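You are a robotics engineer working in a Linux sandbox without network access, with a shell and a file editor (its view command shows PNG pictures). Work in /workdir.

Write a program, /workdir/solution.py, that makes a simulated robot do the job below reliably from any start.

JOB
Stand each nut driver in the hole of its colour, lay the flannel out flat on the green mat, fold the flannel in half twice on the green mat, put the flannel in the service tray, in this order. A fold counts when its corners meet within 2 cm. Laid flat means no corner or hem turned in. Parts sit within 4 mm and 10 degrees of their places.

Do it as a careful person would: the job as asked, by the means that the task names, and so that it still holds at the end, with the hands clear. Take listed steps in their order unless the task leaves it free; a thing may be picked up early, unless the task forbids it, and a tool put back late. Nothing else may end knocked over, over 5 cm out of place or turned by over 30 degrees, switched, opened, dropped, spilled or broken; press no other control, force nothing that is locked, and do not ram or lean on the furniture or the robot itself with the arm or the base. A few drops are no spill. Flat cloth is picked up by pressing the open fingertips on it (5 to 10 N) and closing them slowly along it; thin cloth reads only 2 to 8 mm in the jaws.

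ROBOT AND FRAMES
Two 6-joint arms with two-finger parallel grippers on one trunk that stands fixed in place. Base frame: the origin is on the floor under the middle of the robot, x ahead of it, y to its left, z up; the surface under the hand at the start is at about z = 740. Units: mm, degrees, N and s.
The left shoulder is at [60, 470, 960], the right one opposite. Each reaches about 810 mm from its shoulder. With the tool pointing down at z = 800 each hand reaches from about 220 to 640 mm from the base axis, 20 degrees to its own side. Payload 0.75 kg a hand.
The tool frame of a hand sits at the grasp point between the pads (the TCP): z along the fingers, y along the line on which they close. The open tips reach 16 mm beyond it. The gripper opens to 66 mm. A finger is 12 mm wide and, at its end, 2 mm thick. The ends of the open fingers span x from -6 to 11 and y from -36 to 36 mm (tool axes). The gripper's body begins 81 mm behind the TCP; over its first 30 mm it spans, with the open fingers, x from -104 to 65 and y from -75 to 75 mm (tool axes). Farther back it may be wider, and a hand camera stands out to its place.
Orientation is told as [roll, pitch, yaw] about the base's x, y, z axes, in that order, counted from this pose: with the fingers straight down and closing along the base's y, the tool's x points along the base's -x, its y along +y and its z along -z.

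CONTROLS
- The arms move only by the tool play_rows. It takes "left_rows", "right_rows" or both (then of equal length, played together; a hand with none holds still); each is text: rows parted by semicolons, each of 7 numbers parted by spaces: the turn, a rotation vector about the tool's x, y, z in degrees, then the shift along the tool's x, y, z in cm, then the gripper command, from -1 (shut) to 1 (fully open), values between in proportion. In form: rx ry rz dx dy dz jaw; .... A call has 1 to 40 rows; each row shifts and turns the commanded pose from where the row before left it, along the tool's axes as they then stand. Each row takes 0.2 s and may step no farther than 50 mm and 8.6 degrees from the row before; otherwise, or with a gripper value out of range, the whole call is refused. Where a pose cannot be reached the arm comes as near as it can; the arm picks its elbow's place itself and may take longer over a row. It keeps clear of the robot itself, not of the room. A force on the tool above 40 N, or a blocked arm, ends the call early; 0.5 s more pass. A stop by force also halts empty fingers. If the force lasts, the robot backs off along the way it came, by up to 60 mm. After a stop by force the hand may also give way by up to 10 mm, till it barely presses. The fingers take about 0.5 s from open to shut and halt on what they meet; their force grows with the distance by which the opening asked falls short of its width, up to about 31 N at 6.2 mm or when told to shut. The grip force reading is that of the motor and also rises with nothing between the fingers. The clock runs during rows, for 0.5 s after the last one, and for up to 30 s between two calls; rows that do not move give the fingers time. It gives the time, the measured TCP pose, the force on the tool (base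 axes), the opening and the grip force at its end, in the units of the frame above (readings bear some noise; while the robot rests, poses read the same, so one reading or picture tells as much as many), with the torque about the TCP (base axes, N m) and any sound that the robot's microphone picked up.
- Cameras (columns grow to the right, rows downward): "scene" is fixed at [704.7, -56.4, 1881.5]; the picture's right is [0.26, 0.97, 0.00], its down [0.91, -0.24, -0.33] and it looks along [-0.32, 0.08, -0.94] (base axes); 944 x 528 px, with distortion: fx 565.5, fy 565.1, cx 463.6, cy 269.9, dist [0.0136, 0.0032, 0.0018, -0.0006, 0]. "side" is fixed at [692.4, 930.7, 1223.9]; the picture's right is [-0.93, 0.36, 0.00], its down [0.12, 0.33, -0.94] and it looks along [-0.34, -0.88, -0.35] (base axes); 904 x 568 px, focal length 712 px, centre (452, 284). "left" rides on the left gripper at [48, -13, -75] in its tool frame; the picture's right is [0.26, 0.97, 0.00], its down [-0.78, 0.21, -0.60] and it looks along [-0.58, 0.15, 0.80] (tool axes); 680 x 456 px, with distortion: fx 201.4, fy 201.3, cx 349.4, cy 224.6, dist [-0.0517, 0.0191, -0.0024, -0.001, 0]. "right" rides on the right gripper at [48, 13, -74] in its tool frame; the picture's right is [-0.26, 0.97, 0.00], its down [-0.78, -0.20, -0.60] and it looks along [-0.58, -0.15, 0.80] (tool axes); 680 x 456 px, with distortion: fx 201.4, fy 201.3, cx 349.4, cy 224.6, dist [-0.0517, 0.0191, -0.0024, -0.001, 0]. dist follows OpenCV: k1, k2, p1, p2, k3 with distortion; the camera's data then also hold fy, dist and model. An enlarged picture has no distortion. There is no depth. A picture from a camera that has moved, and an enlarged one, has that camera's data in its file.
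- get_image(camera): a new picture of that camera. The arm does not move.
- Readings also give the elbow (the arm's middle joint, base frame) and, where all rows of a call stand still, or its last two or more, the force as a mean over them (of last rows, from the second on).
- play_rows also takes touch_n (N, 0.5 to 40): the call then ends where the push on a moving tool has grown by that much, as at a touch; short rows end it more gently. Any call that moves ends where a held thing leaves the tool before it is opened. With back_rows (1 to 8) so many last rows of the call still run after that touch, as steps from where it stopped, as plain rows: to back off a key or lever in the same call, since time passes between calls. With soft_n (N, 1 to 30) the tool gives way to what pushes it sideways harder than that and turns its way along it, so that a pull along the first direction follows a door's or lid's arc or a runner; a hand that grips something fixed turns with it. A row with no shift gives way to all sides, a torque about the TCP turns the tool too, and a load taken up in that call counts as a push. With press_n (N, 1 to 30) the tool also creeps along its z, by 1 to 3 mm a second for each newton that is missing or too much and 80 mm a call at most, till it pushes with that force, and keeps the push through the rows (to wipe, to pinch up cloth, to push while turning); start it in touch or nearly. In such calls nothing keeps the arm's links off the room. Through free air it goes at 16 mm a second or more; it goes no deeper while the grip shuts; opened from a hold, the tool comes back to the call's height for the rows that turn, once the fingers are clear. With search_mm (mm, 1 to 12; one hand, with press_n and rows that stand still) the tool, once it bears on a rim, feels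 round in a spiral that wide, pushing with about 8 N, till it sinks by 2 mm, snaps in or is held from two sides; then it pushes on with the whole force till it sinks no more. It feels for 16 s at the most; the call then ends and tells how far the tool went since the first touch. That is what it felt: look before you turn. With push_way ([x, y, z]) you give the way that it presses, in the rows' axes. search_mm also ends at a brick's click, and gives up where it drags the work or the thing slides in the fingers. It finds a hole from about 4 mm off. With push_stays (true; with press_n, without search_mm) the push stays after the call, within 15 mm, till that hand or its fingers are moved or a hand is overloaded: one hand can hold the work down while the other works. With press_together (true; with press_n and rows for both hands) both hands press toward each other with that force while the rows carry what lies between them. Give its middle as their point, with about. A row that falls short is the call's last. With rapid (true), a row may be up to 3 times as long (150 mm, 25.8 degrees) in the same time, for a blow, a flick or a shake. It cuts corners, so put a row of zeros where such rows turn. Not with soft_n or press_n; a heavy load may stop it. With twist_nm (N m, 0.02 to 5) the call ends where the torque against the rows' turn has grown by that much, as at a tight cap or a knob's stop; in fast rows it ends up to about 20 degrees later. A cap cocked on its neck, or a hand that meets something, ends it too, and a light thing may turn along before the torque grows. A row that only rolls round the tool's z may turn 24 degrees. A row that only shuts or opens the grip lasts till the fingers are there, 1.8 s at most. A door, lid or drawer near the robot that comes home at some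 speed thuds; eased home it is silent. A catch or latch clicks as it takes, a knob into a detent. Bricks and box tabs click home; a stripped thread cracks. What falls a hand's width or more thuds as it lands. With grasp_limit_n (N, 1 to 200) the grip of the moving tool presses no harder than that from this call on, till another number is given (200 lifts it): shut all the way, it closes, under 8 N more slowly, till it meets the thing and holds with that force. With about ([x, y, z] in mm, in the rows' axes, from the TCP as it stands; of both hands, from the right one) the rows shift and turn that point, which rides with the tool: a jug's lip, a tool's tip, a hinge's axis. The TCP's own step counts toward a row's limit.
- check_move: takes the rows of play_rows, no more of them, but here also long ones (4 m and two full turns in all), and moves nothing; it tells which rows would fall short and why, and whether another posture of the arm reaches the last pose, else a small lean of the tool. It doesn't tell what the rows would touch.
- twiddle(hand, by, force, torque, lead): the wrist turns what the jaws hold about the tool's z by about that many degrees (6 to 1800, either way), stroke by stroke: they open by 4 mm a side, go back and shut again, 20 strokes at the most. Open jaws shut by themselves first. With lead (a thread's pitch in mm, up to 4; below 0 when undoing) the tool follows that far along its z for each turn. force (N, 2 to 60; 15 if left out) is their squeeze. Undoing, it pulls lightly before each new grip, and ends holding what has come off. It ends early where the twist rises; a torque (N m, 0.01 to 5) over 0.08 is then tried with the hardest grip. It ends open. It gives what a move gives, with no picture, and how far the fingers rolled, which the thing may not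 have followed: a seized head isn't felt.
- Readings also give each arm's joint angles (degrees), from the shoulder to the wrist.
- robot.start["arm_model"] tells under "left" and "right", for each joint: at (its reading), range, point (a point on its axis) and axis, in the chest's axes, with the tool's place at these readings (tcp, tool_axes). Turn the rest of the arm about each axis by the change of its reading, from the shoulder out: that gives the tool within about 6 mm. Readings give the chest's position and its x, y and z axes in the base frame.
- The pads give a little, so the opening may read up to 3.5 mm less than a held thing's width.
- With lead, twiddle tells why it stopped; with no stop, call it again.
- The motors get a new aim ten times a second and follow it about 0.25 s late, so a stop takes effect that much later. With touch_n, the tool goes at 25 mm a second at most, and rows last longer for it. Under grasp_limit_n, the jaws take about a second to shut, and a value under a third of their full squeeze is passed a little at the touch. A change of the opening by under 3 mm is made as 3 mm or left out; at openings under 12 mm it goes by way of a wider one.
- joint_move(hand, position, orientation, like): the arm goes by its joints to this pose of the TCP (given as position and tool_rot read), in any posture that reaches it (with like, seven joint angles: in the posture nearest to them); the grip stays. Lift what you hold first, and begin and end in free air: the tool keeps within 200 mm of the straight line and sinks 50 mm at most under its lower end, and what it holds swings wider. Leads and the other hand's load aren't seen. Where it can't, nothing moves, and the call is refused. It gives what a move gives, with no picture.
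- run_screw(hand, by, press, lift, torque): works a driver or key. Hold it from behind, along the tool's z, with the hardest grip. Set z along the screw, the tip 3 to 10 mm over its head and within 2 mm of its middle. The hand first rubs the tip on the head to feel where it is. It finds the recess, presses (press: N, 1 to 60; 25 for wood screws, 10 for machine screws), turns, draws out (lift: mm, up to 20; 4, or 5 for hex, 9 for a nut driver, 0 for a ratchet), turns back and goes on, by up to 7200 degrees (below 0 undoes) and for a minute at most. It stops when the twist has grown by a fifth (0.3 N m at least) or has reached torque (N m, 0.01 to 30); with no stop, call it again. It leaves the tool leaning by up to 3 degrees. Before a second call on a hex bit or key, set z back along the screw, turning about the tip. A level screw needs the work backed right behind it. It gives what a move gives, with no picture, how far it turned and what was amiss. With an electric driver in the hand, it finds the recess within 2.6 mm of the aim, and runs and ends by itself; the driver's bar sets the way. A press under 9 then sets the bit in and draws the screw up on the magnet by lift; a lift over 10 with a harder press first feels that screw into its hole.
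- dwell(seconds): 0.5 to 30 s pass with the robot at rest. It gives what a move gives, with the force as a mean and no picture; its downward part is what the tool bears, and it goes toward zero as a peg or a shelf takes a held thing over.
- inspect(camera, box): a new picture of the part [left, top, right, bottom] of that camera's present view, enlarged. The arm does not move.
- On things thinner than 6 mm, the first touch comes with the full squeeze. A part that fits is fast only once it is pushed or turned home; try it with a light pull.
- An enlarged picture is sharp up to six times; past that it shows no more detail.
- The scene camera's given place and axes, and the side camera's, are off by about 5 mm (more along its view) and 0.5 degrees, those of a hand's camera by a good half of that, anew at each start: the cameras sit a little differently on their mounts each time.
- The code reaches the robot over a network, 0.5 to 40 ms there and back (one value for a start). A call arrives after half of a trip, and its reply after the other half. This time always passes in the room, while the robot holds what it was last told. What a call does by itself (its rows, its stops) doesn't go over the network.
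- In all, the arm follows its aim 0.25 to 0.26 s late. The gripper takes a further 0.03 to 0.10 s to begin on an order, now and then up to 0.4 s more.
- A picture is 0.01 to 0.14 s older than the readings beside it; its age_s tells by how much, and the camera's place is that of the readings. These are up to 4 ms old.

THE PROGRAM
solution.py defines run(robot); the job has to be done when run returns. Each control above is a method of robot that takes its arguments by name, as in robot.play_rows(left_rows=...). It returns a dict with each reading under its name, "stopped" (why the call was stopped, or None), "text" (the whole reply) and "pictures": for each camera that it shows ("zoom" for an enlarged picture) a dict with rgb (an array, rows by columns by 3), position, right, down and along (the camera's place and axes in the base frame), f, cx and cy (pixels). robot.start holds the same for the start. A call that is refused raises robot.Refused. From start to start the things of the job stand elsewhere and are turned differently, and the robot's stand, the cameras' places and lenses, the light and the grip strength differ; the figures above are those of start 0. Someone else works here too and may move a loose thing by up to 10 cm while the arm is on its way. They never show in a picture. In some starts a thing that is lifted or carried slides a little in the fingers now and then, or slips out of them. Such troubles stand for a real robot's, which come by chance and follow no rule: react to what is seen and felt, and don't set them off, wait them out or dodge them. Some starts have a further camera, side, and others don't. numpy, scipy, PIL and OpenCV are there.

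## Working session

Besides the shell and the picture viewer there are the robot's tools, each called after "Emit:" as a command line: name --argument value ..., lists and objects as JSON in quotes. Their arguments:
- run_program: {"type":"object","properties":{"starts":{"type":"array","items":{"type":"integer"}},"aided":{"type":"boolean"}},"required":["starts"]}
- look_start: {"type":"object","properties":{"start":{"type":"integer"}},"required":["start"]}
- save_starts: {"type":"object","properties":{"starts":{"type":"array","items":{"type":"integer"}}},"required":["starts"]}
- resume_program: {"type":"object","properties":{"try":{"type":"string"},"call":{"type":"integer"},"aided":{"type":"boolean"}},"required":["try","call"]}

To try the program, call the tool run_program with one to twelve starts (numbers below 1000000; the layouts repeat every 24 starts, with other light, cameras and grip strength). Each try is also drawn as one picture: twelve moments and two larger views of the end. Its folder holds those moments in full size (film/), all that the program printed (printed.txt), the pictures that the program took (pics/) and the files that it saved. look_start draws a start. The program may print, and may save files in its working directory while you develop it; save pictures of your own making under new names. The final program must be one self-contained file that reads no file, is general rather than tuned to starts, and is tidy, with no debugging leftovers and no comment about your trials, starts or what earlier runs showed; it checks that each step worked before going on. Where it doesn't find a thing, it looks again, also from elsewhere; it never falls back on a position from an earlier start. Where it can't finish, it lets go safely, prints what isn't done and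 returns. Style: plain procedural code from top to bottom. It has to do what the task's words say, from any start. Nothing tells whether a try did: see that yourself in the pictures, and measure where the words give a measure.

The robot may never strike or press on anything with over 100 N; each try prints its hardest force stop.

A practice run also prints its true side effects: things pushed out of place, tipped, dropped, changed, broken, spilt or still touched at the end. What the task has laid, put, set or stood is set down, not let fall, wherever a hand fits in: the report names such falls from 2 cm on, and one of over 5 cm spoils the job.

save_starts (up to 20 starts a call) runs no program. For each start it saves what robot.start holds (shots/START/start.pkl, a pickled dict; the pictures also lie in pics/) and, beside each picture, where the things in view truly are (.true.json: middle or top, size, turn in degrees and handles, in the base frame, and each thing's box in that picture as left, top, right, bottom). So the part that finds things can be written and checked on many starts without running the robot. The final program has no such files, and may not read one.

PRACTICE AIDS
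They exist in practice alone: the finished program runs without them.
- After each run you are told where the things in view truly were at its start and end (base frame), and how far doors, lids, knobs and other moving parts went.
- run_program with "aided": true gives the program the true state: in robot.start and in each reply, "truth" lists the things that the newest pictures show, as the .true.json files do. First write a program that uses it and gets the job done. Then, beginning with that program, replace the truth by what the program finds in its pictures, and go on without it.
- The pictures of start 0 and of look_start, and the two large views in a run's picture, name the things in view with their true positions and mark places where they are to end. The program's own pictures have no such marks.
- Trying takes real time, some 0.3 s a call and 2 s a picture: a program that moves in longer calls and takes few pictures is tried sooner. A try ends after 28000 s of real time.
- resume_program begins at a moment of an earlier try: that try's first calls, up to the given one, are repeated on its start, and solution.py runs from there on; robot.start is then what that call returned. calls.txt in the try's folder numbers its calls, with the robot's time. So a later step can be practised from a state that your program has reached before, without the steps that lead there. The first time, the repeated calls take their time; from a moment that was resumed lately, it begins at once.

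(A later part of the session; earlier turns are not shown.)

```bash
cd /workdir; for s in 145 146 147 149 151 154 157 162 164 165 158 182; do echo "== $s"; grep -aE "^(GAPS[12] (lowered|released|combed|stroked|patted)|MISHAP|FOLDED|STRAY|HELD fold|TURNED|EDGE|AGAIN|STATE (flat|fold))" runs/108_start$s/log.txt | cut -c1-150; done
```

```text
== 145
STATE flat t 385.2
GAPS1 lowered [42, -2, 8] [-34, 17, 48] 3d 62
GAPS1 released [-16, 6, 22] [13, 24, 19] 3d 34
GAPS1 combed [0, 8, 15] [25, 25, 11] 3d 37
GAPS1 patted [5, 10, 1] [20, 19, 9] 3d 29
STATE fold1 t 514.9
FOLDED? [395.5 164.8 385.2 164.1] [167.  164.7] [395.1 165.2] share 0.501
STRAY [0, 0, 0, 0, 0]
EDGE 392.0 -84.69614663921386 -229.35486417014585 1.3970092351825087
EDGE 392.0 -79.80290305115493 -279.23393123046964 0.8137476813307103
HELD fold 2.3 33.2
GAPS2 lowered [9, -5, 2] [-8, 5, 23] [-36, 16, 47] 3d 67 xy 49
GAPS2 released [-11, 2, 5] [-6, 21, 17] [-8, 5, 0] 3d 28 xy 22
STRAY [6, 0, 0, 0, 0]
GAPS2 combed [-12, 2, 6] [-5, 21, 12] [-9, 5, 0] 3d 25 xy 22
GAPS2 patted [-11, 3, 6] [-2, 21, 10] [-8, 6, 0] 3d 23 xy 21
STATE fold2 t 601.8
FOLDED? [162.  191.4 166.4 192.6] [198.7 194.9] [196.4 168.2] share 0.255
STRAY [25, 0, 0, 0, 0]
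AGAIN
STATE flat t 783.4
GAPS1 lowered [-47, -7, 19] [-39, -5, 11] 3d 51
GAPS1 released [-3, 2, 14] [-2, -6, 8] 3d 14
GAPS1 combed [-1, 2, 13] [2, -6, 3] 3d 13
GAPS1 patted [2, 1, 8] [0, -4, 3] 3d 8
STATE fold1 t 913.9
FOLDED? [395.8 166.  397.8 168.2] [168.2 168.1] [397.4 166.9] share 0.511
STRAY [0, 0, 0, 0, 0]
EDGE 392.0 -108.13512062341837 -187.89949090257133 -0.9296086874713012
EDGE 392.0 -94.62161496769097 -279.84104976768305 0.16931436620819795
HELD fold 2.7 32.3
GAPS2 lowered [-69, 11, 19] [-32, -1, 48] [2, -2, 6] 3d 73 xy 72
GAPS2 released [-5, 3, 6] [2, 0, 3] [2, -2, 1] 3d 10 xy 9
STRAY [0, 0, 0, 0, 0]
GAPS2 combed [-3, 1, 6] [2, -1, 3] [3, -2, 1] 3d 8 xy 7
GAPS2 patted [-3, 1, 5] [2, -1, 3] [3, -2, 1] 3d 8 xy 7
STATE fold2 t 1000.5
FOLDED? [165.3 196.5 168.6 197. ] [197.  198.4] [197.1 168.9] share 0.257
STRAY [0, 0, 0, 0, 0]
AGAIN
== 146
STATE flat t 266.9
GAPS1 lowered [-43, 0, 3] [-46, 15, 29] 3d 56
GAPS1 released [-1, 0, 2] [0, 5, 5] 3d 7
GAPS1 combed [-1, 0, 1] [2, 3, 1] 3d 4
GAPS1 patted [0, 0, 2] [1, 1, 2] 3d 2
STATE fold1 t 425.0
FOLDED? [390.8 167.4 395.4 164.5] [167.7 168.9] [393.5 167.6] share 0.509
STRAY [3, 0, 0, 0, 0]
EDGE 392.0 -85.32337547115183 -189.86596929346618 1.6156920693329937
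EDGE 392.0 -86.29095342278671 -277.41830346762333 -0.8756934069410249
HELD fold 12.2 23.0
GAPS2 lowered [-1, -1, 2] [-13, 4, 28] [-22, 5, 28] 3d 36 xy 23
GAPS2 released [-1, 0, 2] [-2, 0, 3] [-11, 1, 5] 3d 12 xy 11
STRAY [459, 244, 99, 20, 0]
GAPS2 combed [-1, 0, 2] [-2, 0, 3] [-11, 1, 5] 3d 12 xy 11
GAPS2 patted [-1, -1, 1] [-3, -1, 3] [-11, 0, 5] 3d 12 xy 11
STATE fold2 t 497.9
FOLDED? [166.  196.1 164.2 194.3] [199.  199.9] [199.5 169.6] share 0.261
STRAY [408, 221, 77, 12, 0]
AGAIN
STATE flat t 1121.3
GAPS1 lowered [38, 0, 4] [-31, 8, 40] 3d 51
GAPS1 released [50, 2, 3] [-64, 15, 21] 3d 69
GAPS1 combed [3, 1, 3] [-2, -3, 0] 3d 4
== 147
STATE flat t 236.8
GAPS1 lowered [-44, -4, 21] [-39, -5, 22] 3d 49
GAPS1 released [-5, -2, 15] [-2, -5, 14] 3d 16
GAPS1 combed [-4, -3, 14] [0, -5, 9] 3d 15
GAPS1 patted [-1, -3, 13] [1, -5, 6] 3d 13
STATE fold1 t 378.3
FOLDED? [392.5 166.9 399.7 164. ] [167.4 167.2] [396.  166.5] share 0.509
STRAY [0, 0, 0, 0, 0]
EDGE 392.0 -92.2957310947762 -198.39237061640176 0.513315646448234
EDGE 392.0 -92.54928529947973 -274.9480553634619 -0.4456158736536793
HELD fold 2.2 33.0
GAPS2 lowered [-92, 34, 31] [-25, 11, 51] [-3, 0, 12] 3d 103 xy 98
GAPS2 released [-13, 5, 21] [8, 3, 1] [-3, -2, 1] 3d 29 xy 21
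STRAY [152, 107, 60, 28, 0]
GAPS2 combed [-7, 5, 17] [8, 2, 2] [-2, -2, 1] 3d 21 xy 15
GAPS2 patted [-8, 3, 16] [8, 2, 1] [-2, -2, 1] 3d 22 xy 16
STATE fold2 t 459.4
FOLDED? [167.  199.5 154.  194. ] [197.8 202.3] [199.4 168.1] share 0.258
STRAY [134, 50, 2, 0, 0]
MISHAP fold_flannel the corners of a fold do not meet
STATE flat t 717.6
GAPS1 lowered [-24, -21, 31] [-24, 42, 40] 3d 63
GAPS1 released [-66, -13, 9] [-45, 35, 26] 3d 68
GAPS1 combed [-74, -17, 1] [-20, -15, 1] 3d 76
TURNED BACK 0.5 [19.  20.3 21.3 47.8]
GAPS1 stroked [-76, -20, 7] [-19, -12, 2] 3d 79
TURNED BACK 0.5 [18.4 20.8 22.6 26.1]
GAPS1 stroked [-78, -18, 1] [-18, -12, 2] 3d 80
TURNED BACK 0.5 [20.2 23.2 24.4 28.6]
GAPS1 stroked [-79, -19, 0] [-19, -12, 2] 3d 81
TURNED BACK 0.5 [21.5 24.5 25.1 29.9]
GAPS1 stroked [-78, -17, 1] [-19, -11, 2] 3d 80
GAPS1 patted [-77, -23, 2] [-11, -5, 0] 3d 80
STATE fold1 t 914.5
FOLDED? [388.5 163.5 381.3 147.8] [147.5 169.6] [386.6 158.2] share 0.471
STRAY [525, 289, 98, 8, 0]
MISHAP fold_flannel the corners of a fold do not meet
== 149
STATE flat t 266.8
GAPS1 lowered [-40, -7, 19] [-34, -5, 20] 3d 45
GAPS1 released [-10, -1, 20] [-6, -3, 15] 3d 22
GAPS1 combed [-8, -1, 20] [-2, -4, 11] 3d 22
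GAPS1 patted [1, -1, 11] [-2, -4, 8] 3d 11
STATE fold1 t 411.2
FOLDED? [395.2 169.  399.4 166.4] [169.  168.3] [399.2 167.8] share 0.516
STRAY [0, 0, 0, 0, 0]
EDGE 392.0 -99.54621171848945 -180.8764981673152 -1.161585954636621
EDGE 392.0 -95.11918751689811 -278.82147618558844 0.05482888757919113
HELD fold 12.9 21.3
GAPS2 lowered [-84, 46, 5] [-28, -5, 49] [-2, -3, 8] 3d 96 xy 96
GAPS2 released [-81, 51, 4] [6, -5, 5] [-2, -4, 2] 3d 103 xy 103
STRAY [154, 148, 142, 137, 125]
MISHAP fold_flannel a corner is turned back at the second fold
STATE flat t 636.3
GAPS1 lowered [-42, -2, 1] [-46, 2, 19] 3d 50
GAPS1 released [-7, 0, 12] [0, -1, 9] 3d 14
GAPS1 combed [-1, 0, 9] [1, -1, 4] 3d 9
GAPS1 patted [4, 0, 3] [1, -1, 2] 3d 5
STATE fold1 t 764.6
FOLDED? [398.5 169.4 396.5 170.4] [169.  168.9] [399.  168.1] share 0.517
STRAY [0, 0, 0, 0, 0]
EDGE 392.0 -106.85326144948213 -187.34071320673928 -0.7208124601566794
EDGE 392.0 -97.15660180251156 -278.5305230961229 0.08654679352406447
HELD fold 2.5 22.9
GAPS2 lowered [0, -3, 2] [-22, 3, 43] [-40, 3, 45] 3d 60 xy 40
GAPS2 released [1, -3, 2] [4, -1, 5] [-3, -1, 9] 3d 10 xy 7
STRAY [0, 0, 0, 0, 0]
GAPS2 combed [0, -3, 2] [4, -2, 3] [-4, -2, 8] 3d 9 xy 8
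GAPS2 patted [0, -4, 2] [2, -2, 3] [-3, -3, 11] 3d 12 xy 5
STATE fold2 t 848.3
FOLDED? [166.7 197.7 169.6 196.4] [199.4 201.7] [199.6 169.2] share 0.261
STRAY [0, 0, 0, 0, 0]
AGAIN
== 151
STATE flat t 263.2
GAPS1 lowered [42, 7, 1] [-33, -2, 17] 3d 42
GAPS1 released [-13, 2, 20] [-4, 0, 19] 3d 24
GAPS1 combed [-5, 3, 13] [0, 0, 15] 3d 15
GAPS1 patted [-1, 2, 8] [-2, 0, 12] 3d 12
STATE fold1 t 411.4
FOLDED? [394.7 170.3 396.7 167.4] [166.3 167.4] [398.4 166.9] share 0.512
STRAY [0, 0, 0, 0, 0]
EDGE 392.0 -98.03045651623108 -184.4055225590884 1.8211842280671817
EDGE 392.0 -99.52443919522503 -279.62249815168 -0.09230179524524829
HELD fold 2.7 33.7
GAPS2 lowered [-87, 41, 2] [-25, 9, 44] [2, 0, 7] 3d 98 xy 98
GAPS2 released [-79, 55, 2] [0, 4, 3] [2, -2, 2] 3d 99 xy 99
STRAY [135, 123, 122, 120, 115]
MISHAP fold_flannel a corner is turned back at the second fold
STATE flat t 712.9
GAPS1 lowered [-38, -7, 8] [-35, 11, 38] 3d 53
GAPS1 released [-72, -16, 33] [-90, 8, 6] 3d 90
GAPS1 combed [-9, -9, 14] [-91, 8, 5] 3d 91
TURNED BACK 0.5 [36.6 38.3 40.3 45.3]
GAPS1 stroked [21, -15, 5] [-110, 29, 3] 3d 114
TURNED BACK 0.5 [23.5 26.2 28.5 39.9]
GAPS1 stroked [21, -15, 5] [-109, 36, 3] 3d 115
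TURNED BACK 0.5 [20.9 24.2 31.  46.8]
GAPS1 stroked [19, -15, 5] [-110, 35, 3] 3d 115
TURNED BACK 0.5 [22.2 25.4 29.7 45.2]
GAPS1 stroked [20, -14, 5] [-108, 37, 3] 3d 114
GAPS1 patted [17, -9, 6] [-118, 37, 3] 3d 123
STATE fold1 t 917.8
FOLDED? [393.9 168.4 383.6 162.7] [167.7 166.6] [397.3 166.9] share 0.509
STRAY [403, 222, 106, 67, 55]
MISHAP fold_flannel the corners of a fold do not meet
== 154
STATE flat t 524.5
GAPS1 lowered [-27, 6, 1] [-30, 2, 28] 3d 41
GAPS1 released [5, 3, 14] [-9, -2, 19] 3d 21
GAPS1 combed [5, 2, 14] [-4, -3, 17] 3d 18
GAPS1 patted [9, 2, 10] [0, -3, 13] 3d 14
STATE fold1 t 699.3
FOLDED? [385.4 165.8 397.1 166. ] [166.1 168.5] [395.5 166.2] share 0.505
STRAY [0, 0, 0, 0, 0]
EDGE 392.0 -95.46836199058338 -178.0597500659574 -0.8778142518497987
EDGE 392.0 -103.1779196896933 -277.0026182997637 -2.657791195248393
HELD fold 2.3 33.5
GAPS2 lowered [1, -9, 9] [-50, 42, 2] [-10, 5, 7] 3d 73 xy 72
GAPS2 released [1, -11, 1] [-50, 42, 2] [-5, -8, 3] 3d 73 xy 73
STRAY [348, 214, 104, 46, 4]
GAPS2 combed [8, 9, 1] [7, 0, 11] [-41, 51, 2] 3d 71 xy 70
GAPS2 patted [-1, -10, 6] [-50, 42, 2] [-5, -26, 2] 3d 82 xy 82
STATE fold2 t 779.9
FOLDED? [167.8 187.7 157.9 200.3] [203.6 193.9] [200.7 177.4] share 0.268
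STRAY [392, 249, 132, 63, 14]
MISHAP fold_flannel the corners of a fold do not meet
STATE flat t 1055.8
GAPS1 lowered [-42, -20, 22] [-38, 0, 15] 3d 51
GAPS1 released [-4, -2, 1] [-17, 8, 22] 3d 29
GAPS1 combed [-4, 0, 1] [-4, 7, 17] 3d 19
== 157
STATE flat t 406.8
GAPS1 lowered [-38, 4, 5] [-34, -1, 15] 3d 39
GAPS1 released [43, -6, 7] [53, 3, 1] 3d 53
GAPS1 combed [42, -5, 7] [-52, -5, 2] 3d 52
TURNED BACK 0.5 [32.8 33.8 34.2 35.3]
GAPS1 stroked [-5, 3, 7] [-6, -1, 17] 3d 18
GAPS1 patted [0, 2, 2] [-2, 0, 12] 3d 12
STATE fold1 t 544.9
FOLDED? [395.6 165.5 399.2 162.7] [167.2 169. ] [397.1 167.4] share 0.512
STRAY [0, 0, 0, 0, 0]
EDGE 392.0 -100.15996470830828 -208.33406138946947 1.475647232128182
EDGE 392.0 -99.49610691164759 -276.2256019911776 0.4224850552197097
HELD fold 2.5 29.9
GAPS2 lowered [2, 0, 2] [-3, 9, 32] [-13, 6, 36] 3d 39 xy 16
GAPS2 released [2, 0, 2] [15, 7, 0] [11, 5, 8] 3d 17 xy 17
STRAY [74, 0, 0, 0, 0]
GAPS2 combed [2, 0, 2] [15, 6, 0] [11, 4, 7] 3d 16 xy 16
GAPS2 patted [2, 0, 2] [15, 5, 0] [11, 4, 8] 3d 16 xy 16
STATE fold2 t 622.5
FOLDED? [166.9 199.1 163.5 194.2] [200.6 202.9] [200.7 169.2] share 0.263
STRAY [83, 0, 0, 0, 0]
AGAIN
STATE flat t 963.3
GAPS1 lowered [36, -10, 8] [-45, -6, 8] 3d 46
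GAPS1 released [37, -6, 13] [53, 9, 8] 3d 55
GAPS1 combed [-1, 1, 8] [-18, -8, 13] 3d 24
TURNED BACK 0.06 [15.7 16.7 17.4 18.8]
== 162
STATE flat t 347.6
GAPS1 lowered [-33, -2, 6] [-34, 0, 20] 3d 39
GAPS1 released [-21, 2, 20] [12, 5, 13] 3d 29
GAPS1 combed [-9, 0, 19] [15, 5, 11] 3d 21
GAPS1 patted [-5, 0, 17] [12, 2, 5] 3d 18
STATE fold1 t 475.5
FOLDED? [398.5 169.3 392.8 165.9] [163.9 169.1] [396.3 166.2] share 0.509
STRAY [0, 0, 0, 0, 0]
EDGE 392.0 -103.20342723249777 -176.08294222182442 -0.5727850324944086
EDGE 392.0 -92.29292649381975 -276.346400851438 0.7161521048619761
HELD fold 2.5 32.6
GAPS2 lowered [-31, 16, 38] [-24, 3, 38] [-1, 2, 14] 3d 52 xy 35
GAPS2 released [-2, 18, 6] [3, 6, 7] [0, 0, 8] 3d 19 xy 18
STRAY [393, 239, 138, 84, 58]
MISHAP fold_flannel a corner is turned back at the second fold
STATE flat t 957.9
GAPS1 lowered [-49, -11, 6] [-21, 8, 45] 3d 50
GAPS1 released [-54, -1, 8] [-73, 15, 22] 3d 78
GAPS1 combed [-5, 1, 10] [-20, -25, 0] 3d 32
== 164
STATE flat t 265.3
GAPS1 lowered [-42, 2, 8] [-43, -2, 14] 3d 45
GAPS1 released [-2, 6, 9] [-3, -3, 6] 3d 11
GAPS1 combed [0, 7, 5] [-4, -2, 6] 3d 9
GAPS1 patted [2, 7, 4] [-3, -3, 5] 3d 8
STATE fold1 t 409.6
FOLDED? [387.2 168.3 398.5 164.9] [168.7 167.3] [393.  167.9] share 0.508
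STRAY [0, 0, 0, 0, 0]
EDGE 392.0 -93.99894931838621 -193.44614974823867 0.6052217922960779
EDGE 392.0 -91.03416351063086 -276.2894461963086 -0.6273322611066305
HELD fold 2.8 32.0
GAPS2 lowered [6, -4, 2] [-21, 6, 40] [-56, 12, 38] 3d 74 xy 64
GAPS2 released [6, -3, 1] [2, 3, 4] [-4, 1, 4] 3d 11 xy 11
STRAY [0, 0, 0, 0, 0]
GAPS2 combed [5, -3, 2] [1, 2, 3] [-5, -1, 3] 3d 10 xy 10
GAPS2 patted [6, -4, 2] [2, 1, 3] [-5, -2, 4] 3d 11 xy 11
STATE fold2 t 485.0
FOLDED? [166.2 194.3 168.6 193.7] [199.1 198.4] [198.3 169.5] share 0.259
STRAY [0, 0, 0, 0, 0]
AGAIN
== 165
STATE flat t 261.6
GAPS1 lowered [-31, -1, 9] [-44, 2, 20] 3d 48
GAPS1 released [-1, 2, 20] [-6, -1, 11] 3d 20
GAPS1 combed [3, 3, 18] [-5, 0, 10] 3d 18
GAPS1 patted [9, 4, 6] [-3, 0, 7] 3d 12
STATE fold1 t 405.8
FOLDED? [392.9 168.4 399.5 168.6] [170.5 167.7] [395.5 169.8] share 0.516
STRAY [0, 0, 0, 0, 0]
EDGE 392.0 -96.5542190311393 -201.07013499129107 0.6935793104781851
EDGE 392.0 -93.83580406833336 -276.9628427998794 -0.32886652522938675
HELD fold 3.0 32.7
GAPS2 lowered [3, -11, 3] [-18, -2, 36] [-23, -1, 39] 3d 46 xy 28
GAPS2 released [2, -11, 1] [6, -3, 3] [1, -3, 5] 3d 11 xy 11
STRAY [0, 0, 0, 0, 0]
GAPS2 combed [2, -10, 1] [6, -3, 3] [0, -3, 4] 3d 10 xy 10
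GAPS2 patted [3, -10, 1] [6, -3, 3] [1, -4, 4] 3d 10 xy 10
STATE fold2 t 488.9
FOLDED? [166.2 193.8 167.9 197.3] [199.5 203.8] [200.7 171.5] share 0.265
STRAY [0, 0, 0, 0, 0]
AGAIN
== 158
STATE flat t 358.4
GAPS1 lowered [-30, 2, 18] [-39, 7, 33] 3d 51
GAPS1 released [-9, 3, 20] [7, 8, 11] 3d 22
GAPS1 combed [1, 5, 11] [9, 8, 8] 3d 14
GAPS1 patted [3, 6, 9] [10, 6, 2] 3d 12
STATE fold1 t 495.8
FOLDED? [393.2 172.5 397.  168.5] [168.9 170.4] [397.3 168.6] share 0.516
STRAY [0, 0, 0, 0, 0]
EDGE 392.0 -30.040625448589136 -207.01894482593724 4.75257738843095
EDGE 392.0 -47.19617273056041 -278.55422127528334 0.05810984818796783
HELD fold 2.9 23.2
GAPS2 lowered [6, -4, 4] [-21, 5, 46] [-54, 11, 9] 3d 62 xy 62
GAPS2 released [6, -4, 3] [7, -1, 5] [1, 8, 20] 3d 22 xy 13
STRAY [0, 0, 0, 0, 0]
GAPS2 combed [6, -3, 3] [7, 0, 5] [6, 7, 16] 3d 18 xy 10
GAPS2 patted [6, -3, 3] [7, 0, 5] [5, 6, 15] 3d 17 xy 9
STATE fold2 t 581.5
FOLDED? [166.4 198.5 169.2 199. ] [199.5 201.9] [199.5 169.5] share 0.261
STRAY [0, 0, 0, 0, 0]
EDGE 199.42657956823157 -49.08716250034065 -96.03947998912717 2.95267979249968
EDGE 199.42657956823157 -48.36605408885389 -285.46365747258045 0.27377771882765956
HELD fold 4.1 23.7
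MISHAP stow_flannel the folded flannel could not be brought into the tray
MISHAP spread_flannel the flannel does not hang between the hands
STATE flat t 1067.0
GAPS1 lowered [-32, 3, 18] [-24, 16, 30] 3d 42
GAPS1 released [-12, 2, 19] [-4, 4, 1] 3d 23
GAPS1 combed [-3, 3, 16] [-2, 1, 2] 3d 17
== 182
STATE flat t 296.7
GAPS1 lowered [-44, -8, 21] [-34, -2, 19] 3d 50
GAPS1 released [-8, -2, 13] [-11, -1, 18] 3d 21
GAPS1 combed [-5, -2, 12] [-5, -1, 14] 3d 15
GAPS1 patted [-4, -2, 11] [-2, -2, 11] 3d 12
STATE fold1 t 438.7
FOLDED? [398.7 167.6 399.6 168. ] [167.9 169.9] [399.1 167.9] share 0.516
STRAY [0, 0, 0, 0, 0]
EDGE 392.0 -58.28839442885703 -174.78077203966373 0.18683118465332882
EDGE 392.0 -56.167194152067886 -278.2449059116292 0.5563957456065225
HELD fold 2.2 32.9
GAPS2 lowered [-68, 6, 35] [-54, 2, 44] [-2, 2, 5] 3d 77 xy 68
GAPS2 released [1, 1, 8] [13, 3, 1] [-1, 1, 2] 3d 14 xy 14
STRAY [103, 23, 0, 0, 0]
GAPS2 combed [0, -1, 7] [13, 2, 1] [-1, 1, 2] 3d 15 xy 14
GAPS2 patted [1, -1, 7] [13, 2, 1] [-1, 0, 2] 3d 14 xy 14
STATE fold2 t 524.9
FOLDED? [168.7 199.7 162.2 194.5] [199.3 203.9] [200.7 169.6] share 0.262
STRAY [68, 3, 0, 0, 0]
EDGE 200.64597936607737 -58.56440846233937 -70.15629672237124 2.0014974201872633
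EDGE 200.64597936607737 -62.77455426021118 -288.22190379008003 0.17703641805340453
EDGE 200.64597936607737 -61.36221349435452 -279.4376595116636 -0.6725684381393648
EDGE 200.64597936607737 -58.104369595964314 -287.97964651171645 -0.16350145870512733
HELD fold 9.0 8.9
MISHAP stow_flannel the flannel has come out of its folds
STATE flat t 829.5
GAPS1 lowered [-35, 2, 16] [-26, 20, 47] 3d 57
GAPS1 released [-4, 3, 14] [-3, 5, 6] 3d 15
GAPS1 combed [0, 2, 11] [-2, 1, 2] 3d 11
GAPS1 patted [4, 2, 5] [-3, 1, 2] 3d 7
STATE fold1 t 975.1
FOLDED? [399.3 168.7 397.  170.9] [167.8 170.1] [399.2 168.1] share 0.517
STRAY [0, 0, 0, 0, 0]
EDGE 392.0 -58.75848562225738 -184.3773865814414 1.309236127158698
EDGE 392.0 -58.4334640349488 -280.6090322919619 0.6963225973548219
EDGE 392.0 -58.581372905445164 -275.2494552096585 0.34995873483367745
HELD fold 2.4 32.5
GAPS2 lowered [3, -5, 4] [-13, 54, 4] [-37, 11, 51] 3d 68 xy 61
GAPS2 released [2, -5, 4] [-3, 46, 3] [9, 7, 24] 3d 51 xy 51
STRAY [9, 9, 6, 4, 0]
GAPS2 combed [2, -4, 3] [-7, 48, 3] [10, 6, 11] 3d 53 xy 53
GAPS2 patted [3, -3, 3] [-11, 50, 4] [12, 5, 9] 3d 55 xy 55
STATE fold2 t 1077.6
FOLDED? [168.3 194.5 166.6 199.4] [202.5 201.7] [200.8 171.8] share 0.266
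STRAY [8, 8, 6, 2, 0]
EDGE 200.87668985398233 -67.75597663058078 -74.71588514853396 0.6175047972937193
EDGE 200.87668985398233 -59.45540208836854 -278.9955027916011 0.3087030758968865
EDGE 200.87668985398233 -59.10627495691783 -289.1488686641279 0.4435387968070188
EDGE 200.87668985398233 -59.180715771960735 -283.7289057565061 -0.2975291053413116
HELD fold 3.7 33.3
```

```bash
cd /workdir; for s in 158 182; do echo "== $s"; awk '/STATE fold2/{f=1} /MISHAP stow/{if(f){print; exit}} f' runs/108_start$s/log.txt | grep -aE "^(GAPS|MISHAP|PACKET|slide|wall|striped|HELD|MOVED|lead edge|cloth share|   pic)" | cut -c1-190; ls runs/108_start$s | grep -E "^h" | tr '\n' ' '; done
```

```text
== 158
   pic c073_scenez
cloth share 0.26 [(249, -79, 99, 0.4), (422, -73, 100, 0.4), (411, 129, 95, 1.0), (243, 121, 99, 1.0)]
striped [ 0.6 -3.   0.8 13. ] depth 199.42657956823157
PACKET [199.4 169.5] fold at [-47.4 -96. ] way -87 inside -349
GAPS2 look [6, -3, 3] [7, 0, 5] [5, 6, 15] 3d 17 xy 9
slide [  -0.1 -188. ] -2.95267979249968 ('right', array([330.9,   9.1]), 0)
   pic c074_scenez
   pic c075_scenez
cloth share 0.24 [(253, -252, 102, 0.3), (422, -255, 101, 0.3), (421, -65, 96, 1.0), (253, -65, 97, 1.0)]
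   pic c076_scenez
   pic c077_rightz
HELD fold 4.1 23.7
   pic c078_rightz
wall end [-150. -203.] 62.0
GAPS2 wall [7, -2, 3] [6, 1, 6] [4, 7, 14] 3d 16 xy 9
   pic c079_scenez
cloth share 0.23 [(276, 75, 94, 1.0), (442, 101, 95, 1.0), (417, 271, 101, 0.3), (250, 263, 91, 0.3)]
striped [ 1.  13.   0.5 -3. ] depth 178.67726935290776
PACKET [178.7 169.3] fold at [-49.2 246. ] way 97 inside -7
GAPS2 look [7, -3, 3] [6, 0, 6] [5, 6, 14] 3d 16 xy 9
slide [-0. 55.] 0.0 ('left', array([345.9, 177.4]), 0)
   pic c080_scenez
   pic c081_scenez
cloth share 0.20 [(265, 126, 95, 0.88), (432, 125, 105, 0.44), (415, 292, 98, 0.26), (247, 271, 80, 0.28)]
striped [ 1.4 13.   1.4  6.8] depth 152.60589094173136
PACKET [152.6 168.7] fold at [-46.1 263.2] way 95 inside 10
GAPS2 look [6, -4, 3] [6, 0, 6] [1, 4, 13] 3d 14 xy 9
slide [-0.  45.3] 0.0 None
   pic c082_scenez
cloth share 0.20 [(266, 125, 94, 0.86), (431, 123, 105, 0.45), (413, 293, 100, 0.26), (247, 271, 79, 0.29)]
striped [ 1.5 13.   1.2  6.8] depth 153.39265877445388
PACKET [153.4 168.8] fold at [-46.2 263.2] way 95 inside 10
GAPS2 look [6, -4, 3] [6, 0, 6] [1, 4, 13] 3d 14 xy 9
slide [-0.  45.3] 0.0 None
   pic c083_scenez
cloth share 0.20 [(266, 125, 94, 0.86), (431, 123, 105, 0.45), (415, 291, 98, 0.26), (247, 272, 79, 0.29)]
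striped [ 1.5 13.   1.3  6.8] depth 153.31005233850829
PACKET [153.3 168.7] fold at [-46.1 263.2] way 95 inside 10
GAPS2 look [6, -4, 3] [6, 0, 6] [1, 4, 13] 3d 14 xy 9
slide [-0.  45.4] 0.0 None
   pic c084_scenez
cloth share 0.20 [(266, 125, 95, 0.87), (431, 123, 105, 0.44), (414, 292, 97, 0.25), (247, 272, 79, 0.28)]
striped [ 1.5 13.   1.2  6.8] depth 153.2268049716609
PACKET [153.2 168.7] fold at [-46.1 263.1] way 95 inside 10
GAPS2 look [6, -4, 3] [6, 0, 6] [1, 4, 13] 3d 14 xy 9
slide [-0.  45.4] 0.0 None
   pic c085_scenez
cloth share 0.20 [(265, 126, 95, 0.88), (432, 125, 105, 0.44), (415, 291, 98, 0.26), (246, 271, 80, 0.27)]
striped [ 1.5 13.   1.2  6.8] depth 152.91411912210995
PACKET [152.9 168.7] fold at [-46.1 263.2] way 95 inside 10
GAPS2 look [6, -4, 3] [6, 0, 6] [1, 4, 13] 3d 14 xy 9
slide [-0.  45.3] 0.0 None
   pic c086_scenez
cloth share 0.20 [(266, 126, 94, 0.85), (431, 123, 105, 0.45), (415, 291, 98, 0.26), (247, 272, 79, 0.29)]
striped [ 1.5 13.   1.3  6.8] depth 153.35821036535407
PACKET [153.4 168.8] fold at [-46.1 263.2] way 95 inside 10
GAPS2 look [6, -4, 3] [6, 0, 6] [1, 4, 13] 3d 14 xy 9
slide [-0.  45.4] 0.0 ('left', array([347. , 186.8]), 0)
   pic c087_scenez
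   pic c088_scenez
cloth share 0.20 [(266, 125, 94, 0.85), (431, 124, 105, 0.44), (413, 293, 100, 0.26), (247, 271, 79, 0.29)]
striped [ 1.5 13.   1.3  6.8] depth 153.39797525008186
PACKET [153.4 168.7] fold at [-46.2 263.2] way 95 inside 10
GAPS2 look [6, -4, 3] [6, 0, 6] [1, 4, 13] 3d 14 xy 9
slide [-0.  45.3] 0.0 ('left', array([347. , 186.8]), 0)
   pic c089_scenez
MISHAP stow_flannel the folded flannel could not be brought into the tray
h064_right.jpg h065_right.jpg h068_541.jpg h070_top.jpg h072_582.jpg h072_top.jpg h077_right.jpg h078_640.jpg h078_right.jpg == 182
   pic c064_scenez
cloth share 0.26 [(241, -49, 96, 0.4), (412, -48, 97, 0.4), (405, 156, 101, 0.43), (239, 148, 111, 0.96)]
striped [ 0.5 -3.   0.7 13. ] depth 200.64597936607737
PACKET [200.6 169.5] fold at [-56.8 -70.1] way -88 inside -324
GAPS2 look [1, -1, 7] [13, 1, 1] [-1, 0, 2] 3d 14 xy 14
slide [   0.8 -213.8] -2.0014974201872633 ('right', array([323.2,  37.4]), 0)
   pic c065_scenez
   pic c066_scenez
cloth share 0.25 [(243, -255, 111, 0.26), (410, -256, 102, 0.3), (407, -62, 100, 0.43), (238, -70, 116, 0.76)]
slide [-0.   4.2] -0.1770364180533761 ('right', array([ 322.1, -130.6]), 0)
   pic c067_scenez
   pic c068_scenez
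cloth share 0.25 [(241, -247, 103, 0.3), (411, -253, 96, 0.3), (410, -52, 98, 0.46), (243, -60, 114, 0.78)]
slide [ 0.  -4.6] 0.6725684381393648 ('right', array([ 325.1, -171.8]), 0)
   pic c069_scenez
   pic c070_scenez
cloth share 0.25 [(246, -252, 105, 0.29), (413, -258, 100, 0.3), (414, -65, 101, 0.45), (244, -71, 115, 0.74)]
   pic c071_scenez
   pic c072_rightz
HELD fold 9.0 8.9
   pic c073_rightz
wall end [-150. -203.] 62.0
GAPS2 wall [0, 0, 6] [13, 4, 0] [-2, 1, 2] 3d 15 xy 15
   pic c074_scenez
cloth share 0.19 [(276, 104, 103, 0.48), (438, 140, 115, 0.78), (421, 268, 102, 0.3), (247, 266, 102, 0.3)]
striped [ 1.7 13.   0.4 -2.8] depth 148.9746647257662
PACKET [149.  169.2] fold at [-50.9 245.7] way 97 inside -8
GAPS2 look [0, 0, 7] [13, 2, 0] [-1, 1, 2] 3d 15 xy 14
slide [-0.2 55. ] 0.0 None
   pic c075_scenez
cloth share 0.19 [(276, 104, 103, 0.48), (438, 140, 115, 0.78), (420, 270, 102, 0.3), (247, 266, 102, 0.3)]
striped [ 1.4 13.   0.8 -2.9] depth 149.27706354563185
PACKET [149.3 169.4] fold at [-50.9 246. ] way 97 inside -7
GAPS2 look [0, 0, 7] [13, 2, 0] [-1, 1, 2] 3d 15 xy 14
slide [-0.2 55. ] 0.0 None
   pic c076_scenez
cloth share 0.19 [(276, 104, 103, 0.48), (438, 140, 115, 0.79), (419, 270, 103, 0.3), (248, 266, 102, 0.3)]
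striped [ 1.4 13.   0.7 -2.9] depth 149.19525393099588
PACKET [149.2 169.2] fold at [-50.9 245.9] way 97 inside -8
GAPS2 look [0, 0, 7] [13, 2, 0] [-1, 1, 2] 3d 15 xy 14
slide [-0.2 55. ] 0.0 None
   pic c077_scenez
cloth share 0.19 [(276, 104, 103, 0.48), (438, 140, 115, 0.79), (419, 270, 103, 0.3), (247, 266, 102, 0.3)]
striped [ 1.4 13.   0.7 -2.8] depth 148.99282683308138
PACKET [149.  169.2] fold at [-50.9 245.7] way 97 inside -8
GAPS2 look [0, 0, 7] [13, 2, 0] [-1, 1, 2] 3d 15 xy 14
slide [-0.2 55. ] 0.0 ('left', array([344.2, 179.8]), 0)
   pic c078_scenez
   pic c079_scenez
cloth share 0.17 [(278, 138, 101, 1.0), (440, 177, 106, 0.87), (418, 289, 115, 0.24), (249, 284, 95, 0.3)]
striped [ 2.3 13.   0.8  3.6] depth 130.86307376990882
PACKET [130.9 166.8] fold at [-47.5 263.4] way 99 inside 10
GAPS2 look [-7, 7, 7] [14, 4, 1] [-1, 1, 2] 3d 22 xy 21
MISHAP stow_flannel the flannel has come out of its folds
h055_right.jpg h056_right.jpg h059_486.jpg h061_top.jpg h063_525.jpg h063_top.jpg h072_right.jpg h073_614.jpg h073_right.jpg h124_right.jpg h125_right.jpg h128_1040.jpg h130_top.jpg h132_1078.jpg h132_top.jpg h141_right.jpg h142_1166.jpg h142_right.jpg 
```

```bash
cd /workdir; python3 - <<'E'
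import cv2,numpy as np,glob
fs=['runs/108_start158/h078_640.jpg','runs/108_start182/h073_614.jpg','runs/108_start158/v079.jpg','runs/108_start158/v081.jpg','runs/108_start182/v074.jpg','runs/108_start182/v079.jpg']
ims=[cv2.resize(cv2.imread(f),(620,440)) for f in fs]
cv2.imwrite('dev/v.jpg',np.vstack([np.hstack(ims[i:i+2]) for i in (0,2,4)]))
E
grep -n "TRAY_\|def tray_frame" -A0 src/a_geometry.py src/c_landmarks.py | head -20
```

```text
src/a_geometry.py:33:RAIL_Z, TRAY_FLOOR_Z = 798.0, 746.0
src/a_geometry.py:34:TRAY_OUTSIDE = ((-267.0, -165.0), (25.0, 165.0))
src/a_geometry.py:35:TRAY_INSIDE = ((-259.0, -157.0), (-25.0, 157.0))
--
src/c_landmarks.py:84:            good &= ~within(S.tray, TRAY_OUTSIDE, meet_level(camera["position"], rays, z), 6)
--
src/c_landmarks.py:153:def tray_frame(places):
```

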